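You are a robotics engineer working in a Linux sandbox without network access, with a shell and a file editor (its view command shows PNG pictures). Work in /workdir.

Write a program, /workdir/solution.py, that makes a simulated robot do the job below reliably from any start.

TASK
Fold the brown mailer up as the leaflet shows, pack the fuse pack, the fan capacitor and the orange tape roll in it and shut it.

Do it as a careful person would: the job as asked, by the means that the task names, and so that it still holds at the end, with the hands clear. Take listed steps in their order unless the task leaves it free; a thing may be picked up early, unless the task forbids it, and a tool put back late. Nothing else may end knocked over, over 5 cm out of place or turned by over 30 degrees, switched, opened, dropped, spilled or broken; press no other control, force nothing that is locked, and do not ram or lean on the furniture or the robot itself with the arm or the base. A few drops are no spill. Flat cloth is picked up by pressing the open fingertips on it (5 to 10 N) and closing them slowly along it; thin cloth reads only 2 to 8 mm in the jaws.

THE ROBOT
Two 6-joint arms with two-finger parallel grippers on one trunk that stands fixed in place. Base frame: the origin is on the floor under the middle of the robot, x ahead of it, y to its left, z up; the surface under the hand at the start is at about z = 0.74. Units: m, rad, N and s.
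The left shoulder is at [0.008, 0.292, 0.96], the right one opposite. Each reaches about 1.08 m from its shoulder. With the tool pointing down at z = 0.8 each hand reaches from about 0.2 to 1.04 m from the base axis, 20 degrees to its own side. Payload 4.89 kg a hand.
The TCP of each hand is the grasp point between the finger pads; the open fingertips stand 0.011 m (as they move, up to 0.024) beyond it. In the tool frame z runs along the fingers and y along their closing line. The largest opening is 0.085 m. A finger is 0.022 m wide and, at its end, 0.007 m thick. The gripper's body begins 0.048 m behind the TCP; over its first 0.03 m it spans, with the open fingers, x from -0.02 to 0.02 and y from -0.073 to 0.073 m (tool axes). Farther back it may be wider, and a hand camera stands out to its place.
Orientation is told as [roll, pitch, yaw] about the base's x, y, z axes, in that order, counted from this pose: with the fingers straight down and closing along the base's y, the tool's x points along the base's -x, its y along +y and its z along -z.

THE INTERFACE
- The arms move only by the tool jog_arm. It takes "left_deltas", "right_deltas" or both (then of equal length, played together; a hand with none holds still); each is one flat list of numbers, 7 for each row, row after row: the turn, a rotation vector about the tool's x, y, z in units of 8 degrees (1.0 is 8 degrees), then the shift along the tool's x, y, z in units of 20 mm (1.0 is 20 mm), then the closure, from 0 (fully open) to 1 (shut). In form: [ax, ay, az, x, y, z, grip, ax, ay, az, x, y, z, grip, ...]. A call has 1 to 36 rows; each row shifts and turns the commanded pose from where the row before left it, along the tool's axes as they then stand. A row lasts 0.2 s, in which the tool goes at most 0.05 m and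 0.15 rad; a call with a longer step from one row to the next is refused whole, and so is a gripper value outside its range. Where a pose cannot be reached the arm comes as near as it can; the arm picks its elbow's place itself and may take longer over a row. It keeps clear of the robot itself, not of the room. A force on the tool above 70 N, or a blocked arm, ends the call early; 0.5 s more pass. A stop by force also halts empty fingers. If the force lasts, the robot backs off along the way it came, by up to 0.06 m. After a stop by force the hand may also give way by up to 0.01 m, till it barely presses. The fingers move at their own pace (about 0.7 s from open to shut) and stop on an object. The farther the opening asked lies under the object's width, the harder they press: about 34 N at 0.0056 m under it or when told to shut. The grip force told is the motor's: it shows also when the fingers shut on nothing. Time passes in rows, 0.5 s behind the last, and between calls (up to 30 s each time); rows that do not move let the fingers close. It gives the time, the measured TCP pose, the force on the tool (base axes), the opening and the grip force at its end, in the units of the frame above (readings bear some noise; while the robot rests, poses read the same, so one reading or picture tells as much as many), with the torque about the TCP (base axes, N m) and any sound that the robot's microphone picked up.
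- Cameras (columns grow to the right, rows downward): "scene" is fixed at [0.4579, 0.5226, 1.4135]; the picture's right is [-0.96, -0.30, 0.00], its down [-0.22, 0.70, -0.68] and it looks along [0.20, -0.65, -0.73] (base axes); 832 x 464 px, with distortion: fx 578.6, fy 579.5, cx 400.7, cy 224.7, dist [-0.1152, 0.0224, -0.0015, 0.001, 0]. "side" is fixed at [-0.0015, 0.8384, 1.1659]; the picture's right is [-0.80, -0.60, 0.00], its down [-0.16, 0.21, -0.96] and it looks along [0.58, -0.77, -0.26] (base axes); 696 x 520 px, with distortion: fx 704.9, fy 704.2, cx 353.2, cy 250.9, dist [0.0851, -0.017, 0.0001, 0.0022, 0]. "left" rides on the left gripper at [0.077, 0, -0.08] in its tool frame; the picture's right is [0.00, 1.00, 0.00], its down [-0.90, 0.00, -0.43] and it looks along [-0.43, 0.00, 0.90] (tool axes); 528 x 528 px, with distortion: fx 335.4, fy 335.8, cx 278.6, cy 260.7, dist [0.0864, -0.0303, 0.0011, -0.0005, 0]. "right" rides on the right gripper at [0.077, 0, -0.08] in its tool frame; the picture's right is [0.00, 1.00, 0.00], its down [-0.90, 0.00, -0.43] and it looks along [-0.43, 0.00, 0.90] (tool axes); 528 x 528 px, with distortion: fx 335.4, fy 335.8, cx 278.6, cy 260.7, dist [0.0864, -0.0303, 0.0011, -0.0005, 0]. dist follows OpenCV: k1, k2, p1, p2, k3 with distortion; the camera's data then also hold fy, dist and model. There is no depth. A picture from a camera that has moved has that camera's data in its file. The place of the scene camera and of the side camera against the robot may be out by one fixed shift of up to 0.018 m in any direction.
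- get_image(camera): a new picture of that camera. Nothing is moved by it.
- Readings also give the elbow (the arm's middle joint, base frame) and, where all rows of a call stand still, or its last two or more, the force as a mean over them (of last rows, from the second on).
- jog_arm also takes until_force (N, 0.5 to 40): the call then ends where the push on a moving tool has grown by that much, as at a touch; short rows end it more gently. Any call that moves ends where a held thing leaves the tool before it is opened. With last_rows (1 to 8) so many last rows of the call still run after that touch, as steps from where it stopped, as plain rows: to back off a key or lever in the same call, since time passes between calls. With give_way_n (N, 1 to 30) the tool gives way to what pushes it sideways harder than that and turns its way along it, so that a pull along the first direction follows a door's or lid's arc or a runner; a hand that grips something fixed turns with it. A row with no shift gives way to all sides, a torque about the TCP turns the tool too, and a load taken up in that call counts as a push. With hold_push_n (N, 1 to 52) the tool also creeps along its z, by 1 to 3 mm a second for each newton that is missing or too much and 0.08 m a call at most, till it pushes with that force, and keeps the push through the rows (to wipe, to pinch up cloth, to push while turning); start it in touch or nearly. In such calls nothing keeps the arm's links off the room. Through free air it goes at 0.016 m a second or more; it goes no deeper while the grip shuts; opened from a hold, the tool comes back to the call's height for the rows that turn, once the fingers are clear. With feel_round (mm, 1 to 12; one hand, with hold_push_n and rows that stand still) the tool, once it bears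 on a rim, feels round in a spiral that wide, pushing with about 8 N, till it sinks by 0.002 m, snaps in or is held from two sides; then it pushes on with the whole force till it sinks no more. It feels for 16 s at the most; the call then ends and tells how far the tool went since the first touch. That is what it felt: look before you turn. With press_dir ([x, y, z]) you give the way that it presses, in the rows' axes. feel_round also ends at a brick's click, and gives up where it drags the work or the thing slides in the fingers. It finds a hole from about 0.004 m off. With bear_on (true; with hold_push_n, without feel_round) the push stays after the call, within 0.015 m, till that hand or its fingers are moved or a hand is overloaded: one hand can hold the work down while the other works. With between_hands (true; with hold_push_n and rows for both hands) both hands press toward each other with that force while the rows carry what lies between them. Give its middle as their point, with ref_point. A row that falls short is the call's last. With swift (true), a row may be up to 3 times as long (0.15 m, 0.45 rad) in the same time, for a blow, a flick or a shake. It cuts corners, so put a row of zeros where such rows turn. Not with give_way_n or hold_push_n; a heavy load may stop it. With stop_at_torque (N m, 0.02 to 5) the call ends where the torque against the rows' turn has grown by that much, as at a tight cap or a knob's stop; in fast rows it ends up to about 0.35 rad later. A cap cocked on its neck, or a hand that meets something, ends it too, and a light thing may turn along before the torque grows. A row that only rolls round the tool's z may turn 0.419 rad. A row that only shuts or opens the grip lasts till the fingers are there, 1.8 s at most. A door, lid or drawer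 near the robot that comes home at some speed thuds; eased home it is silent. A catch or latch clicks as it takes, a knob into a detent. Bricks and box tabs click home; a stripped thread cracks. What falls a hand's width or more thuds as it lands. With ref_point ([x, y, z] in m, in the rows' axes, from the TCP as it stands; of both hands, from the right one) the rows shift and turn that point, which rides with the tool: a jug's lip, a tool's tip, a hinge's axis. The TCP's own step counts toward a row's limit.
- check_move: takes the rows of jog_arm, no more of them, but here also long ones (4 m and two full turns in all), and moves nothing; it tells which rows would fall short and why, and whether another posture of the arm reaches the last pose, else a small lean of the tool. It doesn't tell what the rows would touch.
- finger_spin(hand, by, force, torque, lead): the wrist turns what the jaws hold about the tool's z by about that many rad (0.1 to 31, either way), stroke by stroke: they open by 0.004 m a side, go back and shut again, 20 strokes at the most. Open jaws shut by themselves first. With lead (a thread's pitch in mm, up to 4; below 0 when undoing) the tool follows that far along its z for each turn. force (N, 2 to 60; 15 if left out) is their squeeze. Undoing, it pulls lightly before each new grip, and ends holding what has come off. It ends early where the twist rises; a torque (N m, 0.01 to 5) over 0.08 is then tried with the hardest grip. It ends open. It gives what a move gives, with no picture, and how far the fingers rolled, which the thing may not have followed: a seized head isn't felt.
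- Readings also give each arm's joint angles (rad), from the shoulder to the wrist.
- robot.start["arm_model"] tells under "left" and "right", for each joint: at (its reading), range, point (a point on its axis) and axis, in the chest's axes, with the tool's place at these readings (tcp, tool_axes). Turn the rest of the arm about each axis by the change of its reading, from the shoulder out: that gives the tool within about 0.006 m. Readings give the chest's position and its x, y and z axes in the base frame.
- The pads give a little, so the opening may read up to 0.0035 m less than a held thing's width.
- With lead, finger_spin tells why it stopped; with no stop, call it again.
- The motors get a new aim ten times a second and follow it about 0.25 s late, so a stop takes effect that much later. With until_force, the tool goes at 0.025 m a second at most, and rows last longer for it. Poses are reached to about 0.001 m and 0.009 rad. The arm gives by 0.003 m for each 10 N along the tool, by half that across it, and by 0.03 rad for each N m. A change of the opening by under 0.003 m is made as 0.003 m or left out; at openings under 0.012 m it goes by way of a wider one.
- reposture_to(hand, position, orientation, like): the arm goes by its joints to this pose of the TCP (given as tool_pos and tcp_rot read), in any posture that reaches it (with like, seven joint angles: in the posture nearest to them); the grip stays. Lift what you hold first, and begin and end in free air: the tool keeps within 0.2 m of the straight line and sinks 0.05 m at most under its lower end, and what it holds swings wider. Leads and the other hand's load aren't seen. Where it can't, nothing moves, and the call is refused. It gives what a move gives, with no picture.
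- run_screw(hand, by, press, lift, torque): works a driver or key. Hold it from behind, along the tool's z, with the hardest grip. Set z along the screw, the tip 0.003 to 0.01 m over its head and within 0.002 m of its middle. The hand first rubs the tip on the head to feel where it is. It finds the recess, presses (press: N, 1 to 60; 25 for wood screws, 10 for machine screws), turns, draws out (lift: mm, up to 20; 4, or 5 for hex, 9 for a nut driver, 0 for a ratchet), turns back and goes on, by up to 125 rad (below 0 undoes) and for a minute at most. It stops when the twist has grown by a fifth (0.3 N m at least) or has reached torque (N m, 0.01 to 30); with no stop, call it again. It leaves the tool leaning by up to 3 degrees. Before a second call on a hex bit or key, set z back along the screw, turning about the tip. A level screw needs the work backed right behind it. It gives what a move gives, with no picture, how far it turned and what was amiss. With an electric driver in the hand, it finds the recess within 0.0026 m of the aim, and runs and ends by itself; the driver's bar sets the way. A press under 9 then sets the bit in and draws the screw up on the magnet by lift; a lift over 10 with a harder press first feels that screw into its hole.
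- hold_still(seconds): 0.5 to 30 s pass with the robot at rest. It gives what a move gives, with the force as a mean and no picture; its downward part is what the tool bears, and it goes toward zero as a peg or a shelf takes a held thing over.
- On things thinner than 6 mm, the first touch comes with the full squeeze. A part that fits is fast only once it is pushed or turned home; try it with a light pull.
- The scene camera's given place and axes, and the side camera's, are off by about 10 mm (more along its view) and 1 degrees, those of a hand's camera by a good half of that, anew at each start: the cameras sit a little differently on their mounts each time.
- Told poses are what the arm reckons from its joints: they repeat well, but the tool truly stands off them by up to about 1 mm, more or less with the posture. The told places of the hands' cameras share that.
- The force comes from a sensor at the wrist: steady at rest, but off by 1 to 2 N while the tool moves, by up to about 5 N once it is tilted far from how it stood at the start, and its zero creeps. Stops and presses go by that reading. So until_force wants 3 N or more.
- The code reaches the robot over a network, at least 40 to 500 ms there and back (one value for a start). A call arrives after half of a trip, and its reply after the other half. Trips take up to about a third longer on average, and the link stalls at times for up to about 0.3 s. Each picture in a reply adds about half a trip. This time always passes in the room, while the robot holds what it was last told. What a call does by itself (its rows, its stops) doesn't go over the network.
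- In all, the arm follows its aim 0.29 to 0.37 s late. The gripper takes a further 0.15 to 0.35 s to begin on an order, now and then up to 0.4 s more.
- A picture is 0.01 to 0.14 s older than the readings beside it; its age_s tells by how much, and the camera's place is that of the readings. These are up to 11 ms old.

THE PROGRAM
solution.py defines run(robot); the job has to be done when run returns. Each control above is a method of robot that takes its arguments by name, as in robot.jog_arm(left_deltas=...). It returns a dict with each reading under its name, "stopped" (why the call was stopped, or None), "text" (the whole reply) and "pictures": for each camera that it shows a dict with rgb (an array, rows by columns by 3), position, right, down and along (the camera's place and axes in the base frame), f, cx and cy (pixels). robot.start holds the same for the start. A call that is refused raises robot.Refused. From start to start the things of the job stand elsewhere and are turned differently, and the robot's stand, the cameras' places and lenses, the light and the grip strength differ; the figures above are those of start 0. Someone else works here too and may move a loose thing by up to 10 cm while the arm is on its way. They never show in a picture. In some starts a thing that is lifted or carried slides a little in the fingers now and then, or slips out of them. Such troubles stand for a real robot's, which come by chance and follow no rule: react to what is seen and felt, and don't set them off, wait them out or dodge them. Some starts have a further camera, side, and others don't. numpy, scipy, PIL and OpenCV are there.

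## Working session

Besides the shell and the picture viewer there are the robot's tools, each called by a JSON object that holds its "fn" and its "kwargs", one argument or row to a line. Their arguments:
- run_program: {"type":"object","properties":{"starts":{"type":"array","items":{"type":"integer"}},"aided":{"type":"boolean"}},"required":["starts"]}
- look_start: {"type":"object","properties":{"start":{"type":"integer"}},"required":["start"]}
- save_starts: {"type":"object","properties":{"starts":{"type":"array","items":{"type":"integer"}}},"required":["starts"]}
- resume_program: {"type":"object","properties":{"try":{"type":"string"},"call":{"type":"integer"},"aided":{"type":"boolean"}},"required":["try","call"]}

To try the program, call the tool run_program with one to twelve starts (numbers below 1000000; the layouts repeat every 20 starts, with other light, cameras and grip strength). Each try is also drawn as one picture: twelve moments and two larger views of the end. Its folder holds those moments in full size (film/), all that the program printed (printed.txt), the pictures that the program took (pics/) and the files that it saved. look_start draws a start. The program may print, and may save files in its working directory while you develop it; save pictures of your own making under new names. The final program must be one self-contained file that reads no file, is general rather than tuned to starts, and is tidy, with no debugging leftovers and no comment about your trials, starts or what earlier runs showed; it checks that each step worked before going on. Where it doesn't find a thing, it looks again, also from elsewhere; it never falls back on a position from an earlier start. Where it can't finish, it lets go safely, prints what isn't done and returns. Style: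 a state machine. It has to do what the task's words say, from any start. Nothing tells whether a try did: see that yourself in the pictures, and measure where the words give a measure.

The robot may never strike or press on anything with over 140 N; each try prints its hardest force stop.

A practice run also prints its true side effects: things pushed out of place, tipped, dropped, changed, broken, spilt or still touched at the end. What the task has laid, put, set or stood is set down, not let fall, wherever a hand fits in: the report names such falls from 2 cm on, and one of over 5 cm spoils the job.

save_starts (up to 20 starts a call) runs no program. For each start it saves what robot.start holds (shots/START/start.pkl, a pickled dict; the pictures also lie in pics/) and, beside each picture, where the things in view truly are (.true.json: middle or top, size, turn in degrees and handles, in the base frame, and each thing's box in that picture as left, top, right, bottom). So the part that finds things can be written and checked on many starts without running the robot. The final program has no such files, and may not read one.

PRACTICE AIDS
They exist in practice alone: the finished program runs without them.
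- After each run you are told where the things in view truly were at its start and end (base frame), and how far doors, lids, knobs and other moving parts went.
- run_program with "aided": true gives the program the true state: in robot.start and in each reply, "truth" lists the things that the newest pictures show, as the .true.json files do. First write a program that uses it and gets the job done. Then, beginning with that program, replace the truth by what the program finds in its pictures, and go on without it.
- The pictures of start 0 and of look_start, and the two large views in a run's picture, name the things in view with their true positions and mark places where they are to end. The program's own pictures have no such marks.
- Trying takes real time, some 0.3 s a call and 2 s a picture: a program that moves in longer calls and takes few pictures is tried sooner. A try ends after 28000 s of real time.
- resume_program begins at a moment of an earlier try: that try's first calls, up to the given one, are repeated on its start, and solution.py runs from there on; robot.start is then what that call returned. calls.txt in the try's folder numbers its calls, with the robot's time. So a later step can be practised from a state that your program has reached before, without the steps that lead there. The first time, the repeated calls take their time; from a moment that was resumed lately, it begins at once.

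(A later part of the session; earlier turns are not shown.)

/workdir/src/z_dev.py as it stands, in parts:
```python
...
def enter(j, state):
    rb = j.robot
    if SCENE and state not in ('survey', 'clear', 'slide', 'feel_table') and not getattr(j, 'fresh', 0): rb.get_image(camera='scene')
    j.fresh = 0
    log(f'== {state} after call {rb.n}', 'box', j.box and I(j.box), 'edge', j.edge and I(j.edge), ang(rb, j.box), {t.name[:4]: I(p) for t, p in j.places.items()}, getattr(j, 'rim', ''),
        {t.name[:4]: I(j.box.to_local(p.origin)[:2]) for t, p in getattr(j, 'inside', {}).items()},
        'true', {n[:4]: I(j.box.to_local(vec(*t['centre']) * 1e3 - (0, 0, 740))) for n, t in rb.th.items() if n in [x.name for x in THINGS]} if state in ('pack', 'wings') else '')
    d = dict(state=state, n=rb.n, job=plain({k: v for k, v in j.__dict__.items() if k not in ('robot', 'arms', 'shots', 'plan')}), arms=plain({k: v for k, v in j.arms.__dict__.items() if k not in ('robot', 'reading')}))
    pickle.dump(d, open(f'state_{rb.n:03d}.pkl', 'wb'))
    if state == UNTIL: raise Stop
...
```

```bash
cd /workdir; for d in runs/040*; do echo "## $d $(tail -1 $d/printed.txt)"; grep "==" $d/log.txt | sed -E 's/ (l|r)(fe|be|o|t|i)(8[5-9]|9[0-9])//g; s/\{[^}]*\}//; s/ after call//; s/ edge \[[^]]*\]//; s/\{\} true//' | cut -c1-250; tail -5 $d/log.txt | cut -c1-260; done
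```

```text
## runs/040_start0 Not done: stopped at "right_side" because the tabs did not click home.
== survey 0 box None edge None     
== feel_table 6 box [693 -200 -39]  |[10 2 1] y-1 t0    
== survey 11 box [693 -200 -39]  |[10 2 2] y-1 t0    
== clear 17 box [692 -200 -39]  |[11 2 2] y-1 t0    
== survey 38 box [692 -200 -39]  |[11 2 2] y-1 t0    
== slide 44 box [692 -200 -39]  |[10 2 2] y-1 t0    
== survey 48 box [692 -200 -39]  |[-218 19 2] y-40 t0    
== slide 54 box [526 -44 -79]  |[6 9 2] y-0 t0    
== survey 57 box [526 -44 -79]  |[-15 20 1] y-9 t0    
== measure 64 box [537 -17 -90]  |[8 5 1] y2 t0    
== raise_walls 76 box [542 -25 -88]  |[0 0 1] y0 t0    
== crease_back_wall 94 box [560 0 -90] F89 B65 |[-1 0 2] y0 t1    
== right_ears 102 box [560 0 -90] F90 B83 L-7 lbe-12 rbe-12 |[0 1 2] y0 t0    
== right_side 117 box [560 0 -90] F90 B85 L-7 lbe-12 |[0 0 2] y0 t0    
== end 135 F90 B82 L-7 ro51 rt44 ri65 |[-1 1 2] y0 t0
132 roll_side:1025 r[90 0 90]e[0 0 0]w22.0/0 F[-1 0 0][1 0 0] F90 B82 L-7 rfe90 rbe90 ro90 rt69 ri110 |[-1 1 2] y0 t0 
133 roll_side:1028 r[87 0 76]e[-1 0 12]w0.0/24 F[0 2 -1][0 -7 28] F90 B82 L-7 rfe90 rbe90 ro58 rt44 ri71 |[-1 1 2] y0 t0 
134 roll_side:1029 r[88 0 100]e[0 0 0]w0.0/26 F[-1 1 0][1 1 0] F90 B82 L-7 rfe90 rbe88 ro51 rt44 ri65 |[-1 1 2] y0 t0 
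135 pic scene
== end 135 F90 B82 L-7 rfe90 rbe88 ro51 rt44 ri65 |[-1 1 2] y0 t0
## runs/040_start11 Not done: stopped at "left_side" because the tabs did not click home.
== survey 0 box None edge None     
== feel_table 6 box [639 150 147]  |[-7 -8 1] y-1 t0    
== survey 11 box [639 150 147]  |[-7 -8 1] y-1 t0    
== clear 17 box [639 150 147]  |[-7 -8 1] y-1 t0    
== survey 27 box [639 150 147]  |[-7 -8 1] y-1 t0    
== slide 33 box [639 150 147]  |[-7 -8 1] y-1 t0    
== survey 37 box [639 150 147]  |[-15 107 2] y35 t0    
== slide 43 box [584 47 -177]  |[-9 -4 2] y-1 t0    
== survey 46 box [584 47 -177]  |[17 11 2] y39 t0    
== slide 52 box [561 28 -137]  |[-9 -1 2] y-1 t0    
== survey 55 box [561 28 -137]  |[31 -1 2] y36 t0    
== slide 61 box [532 2 -100]  |[-6 5 2] y-1 t0    
== survey 64 box [532 2 -100]  |[5 8 2] y8 t0    
== measure 71 box [533 -9 -91]  |[-5 6 2] y-1 t0    
== raise_walls 83 box [539 -4 -92]  |[0 0 2] y0 t0    
== crease_back_wall 101 box [560 0 -90] F89 B64 |[1 0 2] y0 t1    
== right_ears 110 box [560 0 -90] F90 B84 L-9 lbe-18 rbe-18 |[1 0 2] y0 t0    
== right_side 125 box [560 0 -90] F90 B86 L-9 lbe-17 |[1 0 2] y0 t0    
== left_ears 143 box [560 0 -90] F90 B88 L-9 |[-1 1 2] y0 t0    
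== left_side 157 box [560 0 -90] F90 B89 L-9 |[-1 0 2] y0 t0    
== end 175 |[0 1 2] y0 t0
172 roll_side:1025 l[-90 0 91]e[0 0 0]w22.3/0 F[0 0 0][0 0 -1] lfe90 lbe90 lo90 lt81 li99 rfe90 rbe90 ro90 rt93 ri88 |[0 1 2] y0 t0 
173 roll_side:1028 l[-87 0 75]e[1 0 11]w0.0/16 F[1 -7 26][0 2 -2] lfe90 lbe90 lo90 lt95 li86 rfe90 rbe90 ro90 rt93 ri88 |[0 1 2] y0 t0 
174 roll_side:1029 l[-88 0 99]e[0 0 -1]w0.0/17 F[0 0 0][0 0 -1] lfe90 lbe90 lo90 lt94 li86 rfe90 rbe90 ro90 rt93 ri88 |[0 1 2] y0 t0 
175 pic scene
== end 175 lfe90 lbe90 lo90 lt94 li86 rfe90 rbe90 ro90 rt93 ri88 |[0 1 2] y0 t0
## runs/040_start13 Not done: stopped at "raise_walls" because a pose is out of reach.
== survey 0 box None edge None     
== feel_table 6 box [729 -14 -82]  |[0 1 1] y1 t0    
== survey 11 box [729 -14 -82]  |[0 1 1] y1 t0    
== clear 17 box [729 -15 -82]  |[0 1 1] y1 t0    
== survey 38 box [729 -15 -82]  |[0 1 1] y1 t0    
== slide 44 box [729 -15 -82]  |[-1 1 1] y1 t0    
== survey 47 box [729 -15 -82]  |[-18 -145 2] y-7 t0    
== measure 54 box [583 -15 -91]  |[1 0 2] y2 t0    
== raise_walls 66 box [582 -16 -89]  |[0 1 2] y0 t0    
== end 76 B133 |[-1 92 41] y0 t134
73 raise_walls:940 l[-29 68 150]e[1 0 -1]w2.9/34 F[1 -1 -3][0 -2 24] B95 |[1 60 55] y0 t95 
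74 raise_walls:943 r[266 105 160]e[0 0 0]w0.0/32 F[-1 0 1][-1 1 -2] F4 B90 |[-1 64 57] y-1 t91 
75 raise_walls:945 l[-31 158 110]e[-1 -10 12]w2.9/34 F[-1 1 3][-1 0 -2] B133 |[-1 92 41] y0 t134 left hand out of reach, approached as far as the arm can: row 8 (row 8: joint 3 at its end (1 is at the shoulder); short by 0.003 m and 0.017 rad)
76 pic scene
== end 76 B133 |[-1 92 41] y0 t134
## runs/040_start8 Not done: stopped at "raise_walls" because a pose is out of reach.
== survey 0 box None edge None     
== feel_table 6 box [678 -21 -115]  |[-5 2 1] y0 t0    
== survey 11 box [678 -21 -115]  |[-5 2 1] y0 t0    
== clear 17 box [678 -21 -115]  |[-5 1 1] y0 t0    
== survey 39 box [678 -21 -115]  |[-5 1 1] y0 t0    
== slide 45 box [678 -21 -115]  |[-5 1 1] y0 t0    
== survey 48 box [678 -21 -115]  |[19 -78 2] y19 t0    
== slide 54 box [598 -7 -96]  |[-3 1 2] y-0 t0    
== survey 57 box [598 -7 -96]  |[8 -6 2] y5 t0    
== measure 64 box [590 -16 -91]  |[-2 1 2] y0 t0    
== raise_walls 76 box [590 -13 -91]  |[1 1 2] y-0 t0    
== end 86 B131 |[0 90 42] y1 t132
83 raise_walls:940 l[-30 67 150]e[0 0 -1]w2.8/26 F[1 -2 -1][-2 -3 22] B94 |[2 59 55] y-0 t94 
84 raise_walls:943 r[265 105 160]e[0 0 0]w0.0/25 F[0 -2 0][-2 -2 -2] F2 B92 |[2 62 57] y-0 t93 
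85 raise_walls:945 l[-32 154 113]e[-2 -14 15]w2.8/26 F[2 0 5][-2 -2 -3] B131 |[0 90 42] y1 t132 left hand out of reach, approached as far as the arm can: row 8 (row 8: joint 3 at its end (1 is at the shoulder); short by 0.009 m and 0.052 rad)
86 pic scene
== end 86 B131 |[0 90 42] y1 t132
```

```bash
cd /workdir; ls; wc -l src/*; cat mk.py; cat src/a_head.py src/c_arms.py
```

```text
all_scene.png
dev
lg
mk.py
pics
runs
shots
solution.py
src
start0
tab.py
tab2.py
v.png
v2.png
   69 src/a_head.py
  257 src/b_eyes.py
  197 src/c_arms.py
  142 src/d_poses.py
  521 src/e_job.py
   76 src/z_dev.py
 1262 total
#!/usr/bin/env python3
"""mk.py final | mk.py [until=STATE] [resume=DIR:CALL] [scene=0] [extra=FILE]"""
import sys,glob,base64
a=dict(x.split('=') if '=' in x else (x,1) for x in sys.argv[1:])
s=''.join(open(f).read() for f in sorted(glob.glob('/workdir/src/[a-y]_*.py')))
if 'final' in a: s=''.join(l for l in s.splitlines(True) if '#DEV' not in l)
else:
    r=None
    if 'resume' in a:
        d,c=a['resume'].split(':'); r=base64.b64encode(open(glob.glob(f'/workdir/runs/{d}*/state_{int(c):03d}.pkl')[0],'rb').read()).decode()
    s+=open('/workdir/src/z_dev.py').read()+f"\nUNTIL={a.get('until')!r}\nSCENE={a.get('scene',1)}\nKEEP=1\nRESUME={r!r}\n"
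    if 'extra' in a: s+=open(a['extra']).read()
open('/workdir/solution.py','w').write(s); compile(s,'s','exec'); print(len(s.splitlines()),'lines')
"""Fold a roll-end mailer, pack three things into it and shut it.

Lengths are in mm and angles in degrees. "World" is the robot's base frame with z counted from the table top.
The box frame sits under the middle of the mailer's floor: X along its long side, Y toward the lid, z up.
"""
import re
from collections import namedtuple

import cv2
import numpy as np
from scipy.optimize import least_squares
from scipy.spatial.transform import Rotation

HANDS = ('left', 'right')
SIDE = {'left': -1, 'right': 1}             # the end of the box (sign of X) that a hand works at
OTHER = {'left': 'right', 'right': 'left'}
TABLE_Z = 740.0
CARD = 3.0


class Trouble(Exception):
    """A step did not work."""


# ---------------------------------------------------------------- geometry

def vec(*values):
    return np.array(values, float)


def unit(v):
    return np.asarray(v, float) / np.linalg.norm(v)


def sin(angle):
    return np.sin(np.radians(angle))


def cos(angle):
    return np.cos(np.radians(angle))


def turn(axis, angle):
    return Rotation.from_euler(axis, angle, degrees=True).as_matrix()


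def wrap(angle, period=360):
    return (angle + period / 2) % period - period / 2


class Frame(namedtuple('Frame', 'x y yaw')):
    """A place and a heading on the table."""

    @property
    def origin(self):
        return vec(self.x, self.y, 0)

    @property
    def axes(self):
        return turn('z', self.yaw)

    def to_world(self, points):
        return np.asarray(points, float) @ self.axes.T + self.origin

    def to_local(self, points):
        return (np.asarray(points, float) - self.origin) @ self.axes


WORLD = Frame(0, 0, 0)


# ---------------------------------------------------------------- moving the arms

FULL_OPENING = 85
SHUT_TIP = vec(0, 0, 24)
CAMERA, CAMERA_TILT = vec(77, 0, -80), 25.4
DOWN = np.diag([-1.0, 1.0, -1.0])
FRONT, LEFT, RIGHT = vec(0, -1, 0), vec(-1, 0, 0), vec(1, 0, 0)


class Move(namedtuple('Move', 'point axes opening ref step', defaults=(None, SHUT_TIP, 25))):
    """Bring `ref` (tool frame) to `point`, with the tool's axes and the jaws' opening, by at most `step` a row."""

    def shifted(self, x, y, z):
        return self._replace(point=vec(*self.point) + (x, y, z))

    def slow(self, step):
        return self._replace(step=step)

    def with_opening(self, opening):
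        return self._replace(opening=opening)


def tip_reach(opening):
    """How far the fingertips stand beyond the TCP."""
    return 11 + 13 * np.sqrt(max(0, 1 - (opening / FULL_OPENING) ** 2))


def tips(opening, finger=0):
    """The middle between the fingertips, or the inner edge of the tip of finger +1 or -1."""
    return vec(0, finger * opening / 2, tip_reach(opening))


def tool(back, camera):
    """Tool axes with the wrist toward `back` and the camera on the side toward `camera`."""
    z = -unit(back)
    x = unit(camera - z * np.dot(camera, z))
    return np.column_stack([x, np.cross(z, x), z])


def leaning(side, outward, forward=0):
    """Jaws that close along X, with the wrist leaning out over one end of the box and toward the robot."""
    return tool((side * sin(outward), -sin(forward), cos(outward) * cos(forward)), FRONT)


def finger_toward(axes, direction):
    return 1 if axes[:, 1] @ direction > 0 else -1


def against(point, normal, axes, opening=0, fingers=(-1, 1)):
    """The move that sets a fingertip against the plane through `point` with the outward `normal`."""
    corners = np.array([(x, finger * (opening / 2 + y), tip_reach(opening) - back - bevel) for finger in fingers
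                        for y, back in ((0, 0), (7, 0), (13, 6)) for x, bevel in ((-11, 3), (-8, 0), (8, 0), (11, 3))])
    ref = corners[corners[:, 2] > corners[:, 2].max() - 0.1].mean(axis=0)
    return Move(point - normal * ((corners - ref) @ axes.T @ normal).min(), axes, opening, ref)


def swing_and_heading(axes, hand):
    """Coordinates for turning the tool in which the wrist never has to pass its stops."""
    back = -axes[:, 2]
    axis = vec(-back[1], back[0], 0)
    swing = axis * np.arctan2(np.linalg.norm(axis), back[2]) / max(np.linalg.norm(axis), 1e-9)
    rest = Rotation.from_rotvec(-swing).as_matrix() @ axes @ DOWN
    middle = 20 * SIDE[hand]
    return vec(*np.degrees(swing[:2]), middle + wrap(np.degrees(np.arctan2(rest[1, 0], rest[0, 0])) - middle))


def axes_from(coordinates):
    swing = Rotation.from_rotvec(np.radians([*coordinates[:2], 0])).as_matrix()
    return swing @ turn('z', coordinates[2]) @ DOWN


class Arms:
    """Both arms. Moves, poses and forces are given in `frame`."""
    TURN_PER_ROW = 7

    def __init__(self, robot):
        self.robot, self.reading = robot, robot.start
        self.frame, self.table_z = WORLD, TABLE_Z
        self.aim = dict.fromkeys(HANDS)             # the commanded pose (world), if it isn't the measured one
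        self.opening = dict.fromkeys(HANDS, FULL_OPENING)
        self.heard = ''

    def measured(self, hand):
        return (np.array(self.reading[hand + '_tool_pos']) * 1000 - vec(0, 0, self.table_z),
                Rotation.from_euler('xyz', self.reading[hand + '_tcp_rot']).as_matrix() @ DOWN)

    def here(self, hand, ref=SHUT_TIP, commanded=False):
        """The hand's pose as a move."""
        place, axes = commanded and self.aim[hand] or self.measured(hand)
        return Move(self.frame.to_local(place + axes @ ref), self.frame.axes.T @ axes, None, ref)

    def force(self, hand):
        return np.array(self.reading[hand + '_ft_force']) @ self.frame.axes

    def width(self, hand):
        return self.reading[hand + '_width'] * 1000

    def grip_force(self, hand):
        return self.reading[hand + '_grasp_force']

    def plan(self, hand, moves, counts=None):
        """Rows for jog_arm, the number of rows for each move, and the pose at the end."""
        place, axes = self.aim[hand] or self.measured(hand)
        opening, rows, used = self.opening[hand], [], []
        for k, move in enumerate(moves):
            start, goal = place + axes @ move.ref, self.frame.to_world(move.point)
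            first, last = swing_and_heading(axes, hand), swing_and_heading(self.frame.axes @ move.axes, hand)
            need = max(np.linalg.norm(goal - start) / move.step, np.linalg.norm(last - first) / self.TURN_PER_ROW)
            used.append(counts[k] if counts else max(1, int(np.ceil(need - 1e-3))))
            opening = opening if move.opening is None else move.opening
            for share in np.arange(1, used[-1] + 1) / used[-1]:
                new_axes = axes_from(first + (last - first) * share)
                new_place = start + (goal - start) * share - new_axes @ move.ref
                rows.append([*Rotation.from_matrix(axes.T @ new_axes).as_rotvec() / np.radians(8),
                             *(new_place - place) @ axes / 20, np.clip(1 - opening / FULL_OPENING, 0, 1)])
                place, axes = new_place, new_axes
        return np.array(rows), used, (place, axes)

    def reaches(self, hand, moves):
        rows = self.plan(hand, moves)[0]
        for count in range(36, len(rows), 36):
            rows = rows[:36]
        try:
            text = self.robot.check_move(**{hand + '_deltas': rows.ravel().tolist()})['text']
        except self.robot.Refused:
            return False
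        return 'short' not in text

    def go(self, paths, carrying=False, **options):
        """Play moves, given for each hand. Tells whether a guarded move touched or a carried thing was lost."""
        paths = {hand: moves if isinstance(moves, list) else [moves] for hand, moves in paths.items()}
        plans = {hand: self.plan(hand, moves) for hand, moves in paths.items()}
        if len(paths) == 2 and len(paths['left']) == len(paths['right']):
            counts = np.maximum(plans['left'][1], plans['right'][1]).tolist()
            plans = {hand: self.plan(hand, moves, counts) for hand, moves in paths.items()}
        total = max(len(plan[0]) for plan in plans.values())
        rows = {hand: np.vstack([plan[0]] + [plan[0][-1] * vec(0, 0, 0, 0, 0, 0, 1)] * (total - len(plan[0])))
                for hand, plan in plans.items()}
        for first in range(0, total, 36):
            try:
                self.reading = self.robot.jog_arm(**options, **{
                    hand + '_deltas': rows[hand][first:first + 36].ravel().tolist() for hand in paths})
            except self.robot.Refused as refusal:
                self.aim.update(dict.fromkeys(paths))
                raise Trouble(f'a move was refused ({refusal})')
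            text = self.reading['text']
            self.heard += ' '.join(re.findall(r'heard: .*', text))
            cut_short = self.reading['stopped'] or 'out of reach' in text
            if cut_short:
                break
        row = re.search(r'in row (\d+)', text) if cut_short else None
        done = first + int(row.group(1)) - 1 if row else total - 1
        for hand, plan in plans.items():
            self.opening[hand] = FULL_OPENING * (1 - rows[hand][min(done, total - 1), 6])
            self.aim[hand] = None if cut_short else plan[2]
            if not cut_short and not options:
                self.correct_drift(hand, abs(rows[hand][:, 3:6]).sum() * 20)
        self.report(paths)  #DEV
        if not cut_short:
            return False
        if 'out of reach' in text:
            raise Trouble('a pose is out of reach')
        if 'left the tool' in text and not carrying:
            left = {hand: moves[min(len(moves) - 1, np.searchsorted(np.cumsum(plans[hand][1]), done, 'right')):]
                    for hand, moves in paths.items()}
            return self.go(left, **options)
        if 'left the tool' in text or 'until_force' in options:
            return True
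        raise Trouble(f'the arm was stopped ({self.reading["stopped"]})')

    def correct_drift(self, hand, travel):
        """In free air the measured pose is the commanded one: pull the reckoning toward it."""
        if np.linalg.norm(self.force(hand)) < 2.5:
            (place, axes), (true_place, true_axes) = self.aim[hand], self.measured(hand)
            share = 0.8 if travel > 60 else 0.4 if travel > 15 else 0.2 if travel > 1 else 0
            error = Rotation.from_matrix(axes.T @ true_axes).as_rotvec()
            self.aim[hand] = (place + share * (true_place - place),
                              axes @ Rotation.from_rotvec(0.3 * share * error).as_matrix())

    def grip(self, hand, opening):
        self.go({hand: [self.here(hand, commanded=True).with_opening(opening)] * 6})

    def bear_down(self, hand, force):
        """Shift the aim until the hand presses straight down with this force."""
        for _ in range(2):
            shift = (self.force(hand) - vec(0, 0, force)) * 0.27
            self.go({hand: [self.here(hand, commanded=True).shifted(*np.clip(shift, -8, 8)).slow(4)] * 3})

    def back_out(self, hand, opening, distance, *then):
        """Open the jaws where they are, draw them back along the fingers and go on."""
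        here = self.here(hand).with_opening(opening)
        self.go({hand: [here] * 4 + [here.shifted(*-distance * here.axes[:, 2]), *then]})

    def wait(self, seconds):
        self.reading = self.robot.hold_still(seconds=seconds)
```

```bash
cd /workdir; cat src/b_eyes.py
```

```text
# ---------------------------------------------------------------- the mailer and the things

HALF_OUTLINE = [(0, -127), (90, -127), (90, -124), (115, -124), (138, -112), (138, -57.5), (93, -57.5), (93, -54),
                (166, -54), (173, -49), (244, -49), (244, 49), (173, 49), (166, 54), (93, 54), (93, 57.5),
                (138, 57.5), (138, 112), (115, 124), (82, 128), (120, 145), (146, 174), (146, 203), (82, 225),
                (77, 232), (77, 280), (58, 298), (0, 298)]
BLANK = np.array(HALF_OUTLINE + [(-x, y) for x, y in HALF_OUTLINE[::-1]])


def edge_points(stretches, z):
    """Points and outward normals along straight stretches of an outline, given anticlockwise for X > 0."""
    points, normals = [], []
    for a, b in stretches:
        a, b = vec(*a, z), vec(*b, z)
        along = unit(b - a)
        for point in np.linspace(a, b, int(np.linalg.norm(b - a) / 5) + 2):
            for mirror in (1, -1):
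                points.append(point * (mirror, 1, 1))
                normals.append(vec(mirror * along[1], -along[0], 0))
    return np.array(points), np.array(normals)


FLAP_STRETCHES = [((145, -55.4), (162, -55.4)), ((178, -51), (238, -48.5)), ((243.7, -11), (243.7, 11)),
                  ((238, 48.5), (178, 51)), ((162, 55.4), (145, 55.4))]
BLANK_EDGES = edge_points(FLAP_STRETCHES + [
    ((16, -127), (84, -127)), ((139.4, -105), (139.4, -63)), ((139.4, 63), (139.4, 105)), ((146, 178), (146, 199)),
    ((140, 204.7), (92, 221.6)), ((77.4, 238), (77.4, 274)), ((52, 298), (2, 298))], CARD)

THING_HEIGHT = 18
Thing = namedtuple('Thing', 'name colour across along')     # its size across the jaws and along them
FUSES = Thing('fuse pack', 'blue', 70, 45)
TAPE = Thing('orange tape roll', 'orange', 52, 52)
CAPACITOR = Thing('fan capacitor', 'black', 47, 35)
THINGS = (FUSES, TAPE, CAPACITOR)


# ---------------------------------------------------------------- pictures

class Shot:
    """A picture from a hand's camera. `redness` is log(red / green), `warmth` log(red / blue); the table has 0."""

    def __init__(self, picture, mount, table_z=TABLE_Z):
        self.picture, self.mount, self.table_z = picture, mount, table_z
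        rgb = cv2.GaussianBlur(picture['rgb'].astype(np.float32), (0, 0), 0.8) + 6
        self.light = rgb.mean(axis=2)
        self.tints = np.log(rgb[..., :1] / rgb[..., 1:])
        rows, columns = np.indices(self.light.shape) / self.light.shape[0]
        self.unhidden = ((rows < 0.56) | (abs(columns - 0.52) < 0.11) & (rows < 0.86)).astype(np.float32)
        if mount.white is None:
            mount.white = self.table_tint()
        self.redness, self.warmth = np.moveaxis(self.tints - mount.white, -1, 0).copy()

    def table_tint(self):
        x, y = np.meshgrid(np.arange(560, 800, 4), np.arange(-560, 560, 4))
        tints = np.dstack([self.sample(self.tints[..., k].copy(), np.dstack([x, y, 0 * x])) for k in (0, 1)])
        tints = tints[np.isfinite(tints[..., 0])]
        tint = np.percentile(tints, 20, axis=0)
        for _ in range(5):
            tint = np.median(tints[abs(tints[:, 1] - tint[1]) < 0.12], axis=0)
        return tint

    def camera(self, error=None):
        """Place and axes of the camera, corrected for how it sits on its mount."""
        error = self.mount.error if error is None else error
        axes = np.column_stack([self.picture[name] for name in ('right', 'down', 'along')])
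        place = np.array(self.picture['position']) * 1000 - vec(0, 0, self.table_z) + axes @ error[:3]
        return place, axes @ Rotation.from_rotvec(np.radians(error[3:])).as_matrix()

    def rays(self, points):
        place, axes = self.camera()
        return (points - place) @ axes

    def sample(self, image, points):
        """Values of an image at a 2-D array of world points; NaN where they are not in view."""
        x, y, z = np.moveaxis(self.rays(points), -1, 0)
        x, y = x / np.maximum(z, 1), y / np.maximum(z, 1)
        k1, k2, p1, p2, k3 = self.picture['dist']
        r2 = np.minimum(x * x + y * y, 2)
        scale = 1 + r2 * (k1 + r2 * (k2 + r2 * k3))
        u = self.picture['f'] * (x * scale + 2 * p1 * x * y + p2 * (r2 + 2 * x * x)) + self.picture['cx']
        v = self.picture['fy'] * (y * scale + 2 * p2 * x * y + p1 * (r2 + 2 * y * y)) + self.picture['cy']
        u, v = (np.clip(w, -9, 9999).astype(np.float32) for w in (u, v))
        seen = (cv2.remap(self.unhidden, u, v, cv2.INTER_LINEAR) > 0.99) & (z > 1)
        return np.where(seen, cv2.remap(image, u, v, cv2.INTER_LINEAR), np.nan)

    def card_edges(self, frame, edges, reach):
        """Which of the model's edge points show a step from card to table nearby, and the rays to those steps."""
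        points, normals = edges
        steps = np.arange(-reach - 4, reach + 4.01, 0.5)
        lines = frame.to_world(points[:, None] + steps[:, None] * normals[:, None])
        warmth, light = self.sample(self.warmth, lines), self.sample(self.light, lines)
        found, places = [], []
        for i in np.flatnonzero(np.isfinite(warmth).all(axis=1)):
            k = 8 + np.argmax((warmth[i, :-4] - warmth[i, 4:])[6:-6])
            inside, outside = warmth[i, k - 8:k - 4].mean(), warmth[i, k + 5:k + 9].mean()
            if inside - outside > 0.2 and abs(outside) < 0.22 and light[i, k + 8] > 0.75 * light[i, k - 8]:
                excess = ((warmth[i] - outside) * light[i])[k - 6:k + 7]
                share = np.clip(excess / max(excess[:2].mean(), 1), 0, 1)
                found.append(i)
                places.append(points[i] + (steps[k - 6] + 0.5 * (share.sum() - 0.5)) * normals[i])
        return np.array(found, int), self.rays(frame.to_world(np.reshape(places, (-1, 3))))

    def coloured(self, colour):
        if colour == 'blue':
            return self.warmth < -0.45
        if colour == 'orange':
            return (self.redness > 0.36) & (self.warmth > 0.5) & (self.light > 0.33 * np.median(self.light))
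        small = cv2.resize(self.light, None, fx=0.25, fy=0.25, interpolation=cv2.INTER_AREA)
        around = cv2.resize(cv2.morphologyEx(small, cv2.MORPH_CLOSE, np.ones((35, 35))), self.light.shape[::-1])
        return (self.light < 0.55 * around) & (abs(self.warmth) < 0.3)

    def sightings(self, thing, frame, half_size, cell=1.0, floor=0):
        """Patches that could be the thing, within half_size of a frame, as (misfit, frame of the thing).

        A flat thing's footprint is what its silhouette covers both at the height of its foot and of its top.
        The thing's y axis runs across the jaws.
        """
        x, y = np.meshgrid(*(np.arange(-half, half + 0.1, cell) for half in half_size))
        mask = self.coloured(thing.colour).astype(np.float32)
        gap = cv2.getStructuringElement(cv2.MORPH_ELLIPSE, (2 * int(4 / cell) + 1,) * 2)
        layers, hidden = [], np.zeros(x.shape, bool)
        for z in (floor, floor + THING_HEIGHT):
            layer = self.sample(mask, frame.to_world(np.dstack([x, y, z + 0 * x])))
            hidden |= np.isnan(layer)
            layer = cv2.morphologyEx((layer > 0.5).astype(np.uint8), cv2.MORPH_CLOSE, gap)
            outlines = cv2.findContours(layer, cv2.RETR_EXTERNAL, cv2.CHAIN_APPROX_NONE)[0]
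            for outline in outlines:
                cv2.fillConvexPoly(layer, cv2.convexHull(outline), 1)
            layers.append(layer)
        footprints = cv2.morphologyEx(layers[0] & layers[1], cv2.MORPH_OPEN, gap)
        cut_off = cv2.dilate(hidden.astype(np.uint8), gap)
        found = []
        for outline in cv2.findContours(footprints, cv2.RETR_EXTERNAL, cv2.CHAIN_APPROX_NONE)[0]:
            (u, v), size, angle = cv2.minAreaRect(outline)
            size = (np.array(size) + 1) * cell
            if (size[0] > size[1]) != (thing.along > thing.across):
                size, angle = size[::-1], angle + 90
            misfit = abs(np.log(size / (thing.along, thing.across))).sum()
            misfit += 0.3 * cut_off[outline[:, 0, 1], outline[:, 0, 0]].any()
            centre = frame.to_world(vec(u * cell - half_size[0], v * cell - half_size[1], 0))
            self.size = size if misfit < 0.9 else getattr(self, 'size', None)  #DEV
            found.append((misfit, Frame(centre[0], centre[1], wrap(frame.yaw + angle, 180))))
        return [sighting for sighting in found if sighting[0] < 0.7]


class Mount:
    """What is learnt about a camera: its shift (mm) and turn (degrees) on the mount, and the table's tint."""
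    SPREAD = vec(6, 6, 10, 0.6, 0.6, 0.6)

    def __init__(self):
        self.error = np.zeros(6)
        self.white = None


def fit_edges(shots, frame, edges, reaches=(14, 6, 3), calibrate=False):
    """Fit the box frame (and the cameras' mounts) to card edges. Gives the frame and how many points agree."""
    mounts = list(dict.fromkeys(shot.mount for shot in shots)) if calibrate else []
    agreeing = 0
    for reach in reaches:
        seen = [(shot, *shot.card_edges(frame, edges, reach)) for shot in shots]
        if sum(len(found) for _, found, _ in seen) < 12:
            return frame, 0

        def misfit(p):
            errors = dict(zip(mounts, p[3:].reshape(-1, 6)))
            parts = []
            for shot, found, rays in seen:
                place, axes = shot.camera(errors.get(shot.mount))
                points, rays = edges[0][found], rays @ axes.T
                hits = place + rays * (points[:, 2:] - place[2]) / rays[:, 2:]
                parts.append(((Frame(*p[:3]).to_local(hits) - points) * edges[1][found]).sum(axis=1))
            priors = [error / Mount.SPREAD for error in errors.values()]
            return np.concatenate(parts + priors + [(p[:3] - frame) * 0.05])

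        fit = least_squares(misfit, np.concatenate([frame] + [m.error for m in mounts]),
                            loss='soft_l1' if reach == reaches[0] else 'cauchy', f_scale=1.0)
        frame = Frame(*fit.x[:3])
        for mount, error in zip(mounts, fit.x[3:].reshape(-1, 6)):
            mount.error = error
        agreeing = int((abs(fit.fun[:-len(fit.x)]) < 2).sum())
    fit_edges.last = (seen, fit.fun)  #DEV
    return frame, agreeing


class Plan:
    """The table from above, put together from several pictures. Rows run along x, columns along y."""
    CELL, X0, Y0, SHAPE = 4, 120, -900, (260, 450)

    def __init__(self, shots):
        self.x, self.y = np.indices(self.SHAPE) * self.CELL + vec(self.X0, self.Y0)[:, None, None]
        points = np.dstack([self.x, self.y, 0 * self.x])
        count, self.bare, self.card = (np.zeros(self.SHAPE, np.float32) for _ in range(3))
        for shot in shots:
            warmth, light = shot.sample(shot.warmth, points), shot.sample(shot.light, points)
            grey = abs(warmth) < 0.2
            count += np.isfinite(warmth)
            if grey.any():
                self.bare += grey & (light > 0.5 * np.median(light[grey]))
            self.card += (warmth > 0.24) & (warmth < 0.8)
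        self.seen = count > 0
        self.bare /= np.maximum(count, 1)
        self.card /= np.maximum(count, 1)

    def cells(self, points):
        """(column, row) of world points."""
        return np.rint((np.asarray(points)[..., 1::-1] - (self.Y0, self.X0)) / self.CELL).astype(np.int32)

    def draw(self, frame, corners, image):
        """Fill a polygon that is given in a frame."""
        cv2.fillPoly(image, [self.cells(frame.to_world(np.pad(corners, ((0, 0), (0, 1)))))], 1)

    def distance_from(self, mask):
        return cv2.distanceTransform((mask == 0).astype(np.uint8), cv2.DIST_L2, 5) * self.CELL

    def at(self, image, frame):
        column, row = np.clip(self.cells(frame.origin), 0, np.array(self.SHAPE[::-1]) - 1)
        return image[row, column]

    def bare_around(self, frame):
        """The share of bare table on a ring round a place."""
        ring = (abs(np.hypot(self.x - frame.x, self.y - frame.y) - 58) < 8) & self.seen
        return self.bare[ring].mean() if ring.any() else 0

    def near_edge(self):
        """A frame on the table's near edge, its x pointing into the table."""
        step = np.zeros(self.SHAPE, np.float32)
        step[2:-2] = (self.bare[4:] - self.bare[:-4]) * (self.seen[4:] & self.seen[:-4])
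        step = cv2.blur(step, (1, 3))
        xs, ys = np.arange(220, 680, 1.0), np.arange(-560, 560, 8.0)
        best = (0, None)
        for yaw in np.arange(-20, 20.1, 0.25):
            rows = (xs[:, None] - ys * np.tan(np.radians(yaw)) - self.X0) / self.CELL
            columns = np.broadcast_to((ys - self.Y0) / self.CELL, rows.shape)
            score = cv2.remap(step, columns.astype(np.float32), rows.astype(np.float32), cv2.INTER_LINEAR).mean(axis=1)
            if score.max() > best[0]:
                best = (score.max(), Frame(xs[score.argmax()], 0, yaw))
        return best[1] if best[0] > 0.2 else None

    def blank(self, edge):
        """Rough frame of the flat mailer, by matching its outline against the card seen on the table."""
        on_table = edge.to_local(np.dstack([self.x, self.y, 0 * self.x]))[..., 0] > 6
        radius = 84
        evidence = np.pad(((self.card - self.bare) * on_table).astype(np.float32), radius)
        best = (0, None)
        for yaw in range(-180, 180, 4):
            corners = BLANK @ turn('z', yaw)[:2, :2].T
            shape = np.zeros((2 * radius + 1,) * 2, np.float32)
            cv2.fillPoly(shape, [np.rint(corners[:, ::-1] / self.CELL + radius).astype(np.int32)], 1)
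            pattern = 2 * shape - cv2.dilate(shape, np.ones((15, 15), np.uint8))
            score = cv2.matchTemplate(evidence, pattern, cv2.TM_CCORR) / abs(pattern).sum()
            cell = np.unravel_index(score.argmax(), score.shape)
            if score[cell] > best[0]:
                best = (score[cell], Frame(self.x[cell], self.y[cell], yaw))
        self.score = best[0]  #DEV
        return best[1] if best[0] > 0.45 else None
```

```bash
cd /workdir; cat src/d_poses.py src/z_dev.py
```

```text
# ---------------------------------------------------------------- where the fingers go on the card (box frame)

PIVOT = vec(0, 40, 0)                       # the middle of the smallest circle round the blank
LID_HINGE, LID_DEPTH = vec(0, 55, 74.5), 104.5
HOLD_X = -30                                # where the left hand holds the front wall
WALL_X = 89.5                               # the middle of a rolled side wall


def forward(angle):
    """The direction of a panel that has risen by `angle` from lying toward the robot."""
    return vec(0, -cos(angle), sin(angle))


def backward(angle):
    """The direction of a panel that has risen by `angle` from lying away from the robot."""
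    return vec(0, cos(angle), sin(angle))


def fork(angle, lean, radius, offset):
    """Open jaws round the front edge, as floor and front wall rise as one about the back crease."""
    point = vec(HOLD_X, 54, 1.5) + radius * forward(angle) + offset * forward(angle + 90) + 20 * forward(lean + 90)
    return Move(point, tool(forward(lean), LEFT), 40, tips(40))


def front_grip(floor, wall, slant=25, radius=42, opening=0, offset=0):
    """The left hand on the front wall, with the floor raised about the back crease; both angles from the table."""
    point = vec(HOLD_X, 54, 1.5) + 108 * forward(floor) + radius * forward(wall) + offset * forward(wall + 90)
    return Move(point, tool(forward(wall) * cos(slant) + LEFT * sin(slant), LEFT), opening)


def behind_back_wall(angle, gap=0, x=None):
    """The right fingertip against the outside of the back wall."""
    def blend(*values):
        return np.interp(angle, (60, 90, 130, 165), values)
    axes = tool((blend(.6, .6, .5, .45), blend(.65, .5, .3, .25), blend(.45, .6, .8, .85)),
                vec(blend(.7, .7, 1, 1), blend(-.7, -.7, -.5, 0), 0))
    outside = backward(angle - 90)
    point = vec(blend(65, 50, 25, 15) if x is None else x, 54, 1.5) + 58 * backward(angle)
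    return against(point + (1.5 + gap) * outside, outside, axes)


def on_flap(side, root, inward, radius, angle, gap=0):
    """A fingertip behind an ear or a wing, which is hinged at `root` and folded `inward` by `angle`."""
    outward = vec(side, 0, 0)
    outside = sin(angle) * outward - cos(angle) * inward
    swing = np.interp(angle, (0, 30, 170), (0.15, 0, -0.3) if inward[1] < 0 else (-0.1, 0, 0.3))
    point = root + radius * (cos(angle) * outward + sin(angle) * inward) + (1.5 + gap) * outside
    return against(point, outside, tool((0.76 * side, swing, 0.6), FRONT))


def on_ear(side, wall, angle, gap=0):
    """`wall` is 1 for the back wall's ear and -1 for the front wall's."""
    height = np.interp(angle, (0, 45, 170), (18, 20, 24)) if wall > 0 else 40
    return on_flap(side, vec(90 * side, 54 * wall, 1.5 + height), wall * FRONT, 36, angle, gap)


def on_wing(side, angle, gap=0):
    return on_flap(side, LID_HINGE + vec(82 * side, 0, 0) + 52 * backward(84), backward(174), 44, angle, gap)


class SideFlap:
    """Finger places on the side flap at one end: outer wall, wall top and inner wall, in a row."""

    def __init__(self, side):
        self.side = side
        self.inner = finger_toward(leaning(side, 0), -side * RIGHT)

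    def along(self, angle):
        return vec(self.side * cos(angle), 0, sin(angle))

    def on_inner_wall(self, outer, fold, distance, lean, opening):
        """The inner finger on the inner wall, with the outer wall raised and both top creases bent by `fold`."""
        normal = self.along(outer + 2 * fold - 90)
        point = (vec(93 * self.side, 0, 1.5) + 73 * self.along(outer) + 7 * self.along(outer + fold)
                 + distance * self.along(outer + 2 * fold) + 1.5 * normal)
        return against(point, normal, leaning(self.side, lean), opening, (self.inner,))

    def low(self, x, z):
        """The outer fingertip near the table."""
        return Move((self.side * x, 0, z), leaning(self.side, 50), 50, tips(50, -self.inner), 10)

    def on_outer_wall(self, angle):
        normal = self.along(angle - 90)
        radius = np.interp(angle, (10, 45, 90), (61, 58, 50))
        point = vec(93 * self.side, 0, 1.5) + radius * self.along(angle) + 1.5 * normal
        return against(point, normal, leaning(self.side, 50), np.interp(angle, (10, 90), (50, 70)), (-self.inner,))

    def squeeze(self, fold):
        """One finger keeps the outer wall upright while the other bends the inner wall down."""
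        lean, opening = np.interp(fold, (35, 45, 70, 90), (45, 38, 18, 8)), 60
        for _ in range(4):
            move = self.on_inner_wall(90, fold, 45, lean, opening)
            outer_tip = move.point + move.axes @ (tips(opening, -self.inner) - move.ref)
            opening = np.clip(opening + (95.5 - self.side * outer_tip[0]) / cos(lean), 3, 80)
        return self.on_inner_wall(90, fold, 45, lean, opening)

    def astride(self, x, z, opening, lean=0):
        return Move((self.side * x, 0, z), leaning(self.side, lean), opening, tips(max(opening, 10)), 8)


def tuck_grip(lid, tuck, opening=0, distance=30):
    """The right hand on the tuck flap from its free edge; `lid` is counted from lying open."""
    direction = backward(lid + tuck)
    point = LID_HINGE + LID_DEPTH * backward(lid) + distance * direction + 15 * RIGHT
    return Move(point, tool(direction * cos(25) + RIGHT * sin(25), RIGHT), opening)


def behind_lid(angle, gap=0):
    def blend(*values):
        return np.interp(angle, (70, 90, 130, 180), values)
    axes = tool((blend(.6, .6, .5, .35), blend(.6, .5, .3, 0), blend(.5, .6, .8, .9)), vec(1, blend(-1, -1, -.5, 0), 0))
    outside = backward(angle - 90)
    point = LID_HINGE + blend(45, 40, 20, 10) * RIGHT + 82 * backward(angle) + (1.5 + gap) * outside
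    return against(point, outside, axes)


def over_tuck_crease(ajar, tuck):
    """One fingertip on the lid, which stands `ajar`, and one on the tuck flap."""
    crease = LID_HINGE + LID_DEPTH * forward(ajar)
    on_top = crease - 30 * forward(ajar) + 1.5 * forward(ajar + 90)
    on_tuck = crease + 37 * forward(ajar - tuck) + 1.5 * forward(ajar - tuck + 90)
    span = on_top - on_tuck
    opening = np.linalg.norm(span)
    return Move((on_top + on_tuck) / 2, tool((0, -span[2], span[1]), RIGHT), opening, tips(opening), 6)


def on_lid(ajar, lean, before, opening):
    """The rear finger on the lid, `before` its front edge."""
    axes = tool((0, -sin(lean), cos(lean)), RIGHT)
    point = LID_HINGE + (LID_DEPTH - before) * forward(ajar) + 1.5 * forward(ajar + 90)
    return Move(point, axes, opening, tips(opening, finger_toward(axes, -FRONT)), 6)


def viewpoint(place, heading, pitch):
    """The camera at a place, looking down and by `pitch` toward `heading`."""
    return Move(place, turn('z', heading) @ turn('y', CAMERA_TILT - pitch) @ DOWN, FULL_OPENING, CAMERA, 35)


def rectangle(x0, x1, y0, y1):
    return np.array([(x0, y0), (x1, y0), (x1, y1), (x0, y1)])


# ======== development wrapper ========
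import pickle, sys, base64, traceback
np.set_printoptions(precision=0, suppress=True, linewidth=250)
LOG = open('log.txt', 'w')
def log(*a): print(*a, file=LOG, flush=True)
SH = {'front wall': 'F', 'back wall': 'B', 'lid': 'L', 'tuck flap': 'T'}
for s_ in HANDS:
    for k_, v_ in {'front ear': 'fe', 'back ear': 'be', 'outer wall': 'o', 'wall top': 't', 'inner wall': 'i', 'lid wing': 'w'}.items(): SH[s_ + ' ' + k_] = s_[0] + v_
def I(v): return '[' + ' '.join(str(int(round(float(x)))) for x in v) + ']'
class Proxy:
    def __init__(s, rb): s.rb = rb; s.start = rb.start; s.Refused = rb.Refused; s.n = 0; s.th = {}; s.now = {}; s.note(rb.start)
    def note(s, r):
        if r.get('truth'): s.now = {t['name']: t for t in r['truth']}; s.th.update(s.now)
    def __getattr__(s, k):
        f = getattr(s.rb, k)
        def g(**kw):
            s.n += 1
            try: r = f(**kw)
            except s.Refused as e: log('REFUSED', e); raise
            s.note(r)
            if k == 'get_image':
                p = r['pictures'][kw['camera']]; log(s.n, 'pic', kw['camera'])
                if KEEP: pickle.dump((kw['camera'], p, r.get('truth'), JOB.mounts[kw['camera']].__dict__ if kw['camera'] in HANDS else 0, JOB.box and tuple(JOB.box)), open(f'pic_{s.n:03d}.pkl', 'wb'))
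            return r
        return g
def ang(rb, fr):
    o = ' '.join(f"{v}{rb.now['brown mailer ' + k]['now']:.0f}" for k, v in SH.items() if 'brown mailer ' + k in rb.now and abs(rb.now['brown mailer ' + k]['now']) >= 2)
    if 'brown mailer' in rb.now and fr:
        m = rb.now['brown mailer']; o += f" |{I(fr.to_local(vec(*m['centre']) * 1e3 - (0, 0, 740)))} y{wrap(m['yaw'] - fr.yaw):.0f} t{m['tilt']}"
    return o
def report(s, paths):
    f = sys._getframe(2)
    while f.f_code.co_name in ('go', 'grip', 'look', 'bear_down', 'back_out'): f = f.f_back
    ex = ' '.join(l for l in s.reading['text'].split('\n') if not l.startswith(('time_s', 'left_', 'right_', 'chest', 'stops so far', 'left joints', 'right joints')))
    ex = ex.replace('the force on the tool changed by as much as was asked; the commanded pose now lies on the row', 'TOUCH').split("'s line")[0][:200]
    o = ' '.join(f"{h[0]}{I(s.here(h, m[-1].ref).point)}e{I(s.here(h, m[-1].ref).point - m[-1].point)}w{s.width(h):.1f}/{s.grip_force(h):.0f}" for h, m in paths.items())
    log(s.robot.n, f'{f.f_code.co_name}:{f.f_lineno}', o, 'F' + I(s.force('left')) + I(s.force('right')), ang(s.robot, JOB.box), ex)
Arms.report = report
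def plain(x):
    if isinstance(x, Frame): return ('F', *map(float, x))
    if isinstance(x, Thing): return ('T', x.name)
    if isinstance(x, Mount): return ('M', x.error, x.white)
    if isinstance(x, dict): return {plain(k): plain(v) for k, v in x.items()}
    if isinstance(x, list): return [plain(v) for v in x]
    return x
def rich(x):
    if isinstance(x, tuple) and isinstance(x[0], str):
        if x[0] == 'F': return Frame(*x[1:])
        if x[0] == 'T': return [t for t in THINGS if t.name == x[1]][0]
        if x[0] == 'M': m = Mount(); m.error, m.white = x[1:]; return m
    if isinstance(x, dict): return {rich(k): rich(v) for k, v in x.items()}
    if isinstance(x, list): return [rich(v) for v in x]
    return x
class Stop(Exception): pass
def enter(j, state):
    rb = j.robot
    if SCENE and state not in ('survey', 'clear', 'slide', 'feel_table') and not getattr(j, 'fresh', 0): rb.get_image(camera='scene')
    j.fresh = 0
    log(f'== {state} after call {rb.n}', 'box', j.box and I(j.box), 'edge', j.edge and I(j.edge), ang(rb, j.box), {t.name[:4]: I(p) for t, p in j.places.items()}, getattr(j, 'rim', ''),
        {t.name[:4]: I(j.box.to_local(p.origin)[:2]) for t, p in getattr(j, 'inside', {}).items()},
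        'true', {n[:4]: I(j.box.to_local(vec(*t['centre']) * 1e3 - (0, 0, 740))) for n, t in rb.th.items() if n in [x.name for x in THINGS]} if state in ('pack', 'wings') else '')
    d = dict(state=state, n=rb.n, job=plain({k: v for k, v in j.__dict__.items() if k not in ('robot', 'arms', 'shots', 'plan')}), arms=plain({k: v for k, v in j.arms.__dict__.items() if k not in ('robot', 'reading')}))
    pickle.dump(d, open(f'state_{rb.n:03d}.pkl', 'wb'))
    if state == UNTIL: raise Stop
Job.enter = enter
def run(robot):
    global JOB
    rb = Proxy(robot); JOB = j = Job(rb); first = 'survey'
    if RESUME:
        d = pickle.loads(base64.b64decode(RESUME)); j.__dict__.update(rich(d['job'])); j.arms.__dict__.update(rich(d['arms'])); rb.n = d['n']; first = d['state']; j.fresh = 1
    try: j.run(first)
    except Stop: print('dev stop')
    except Exception: traceback.print_exc(file=LOG); raise
    rb.get_image(camera='scene'); log('== end', rb.n, ang(rb, j.box))
```

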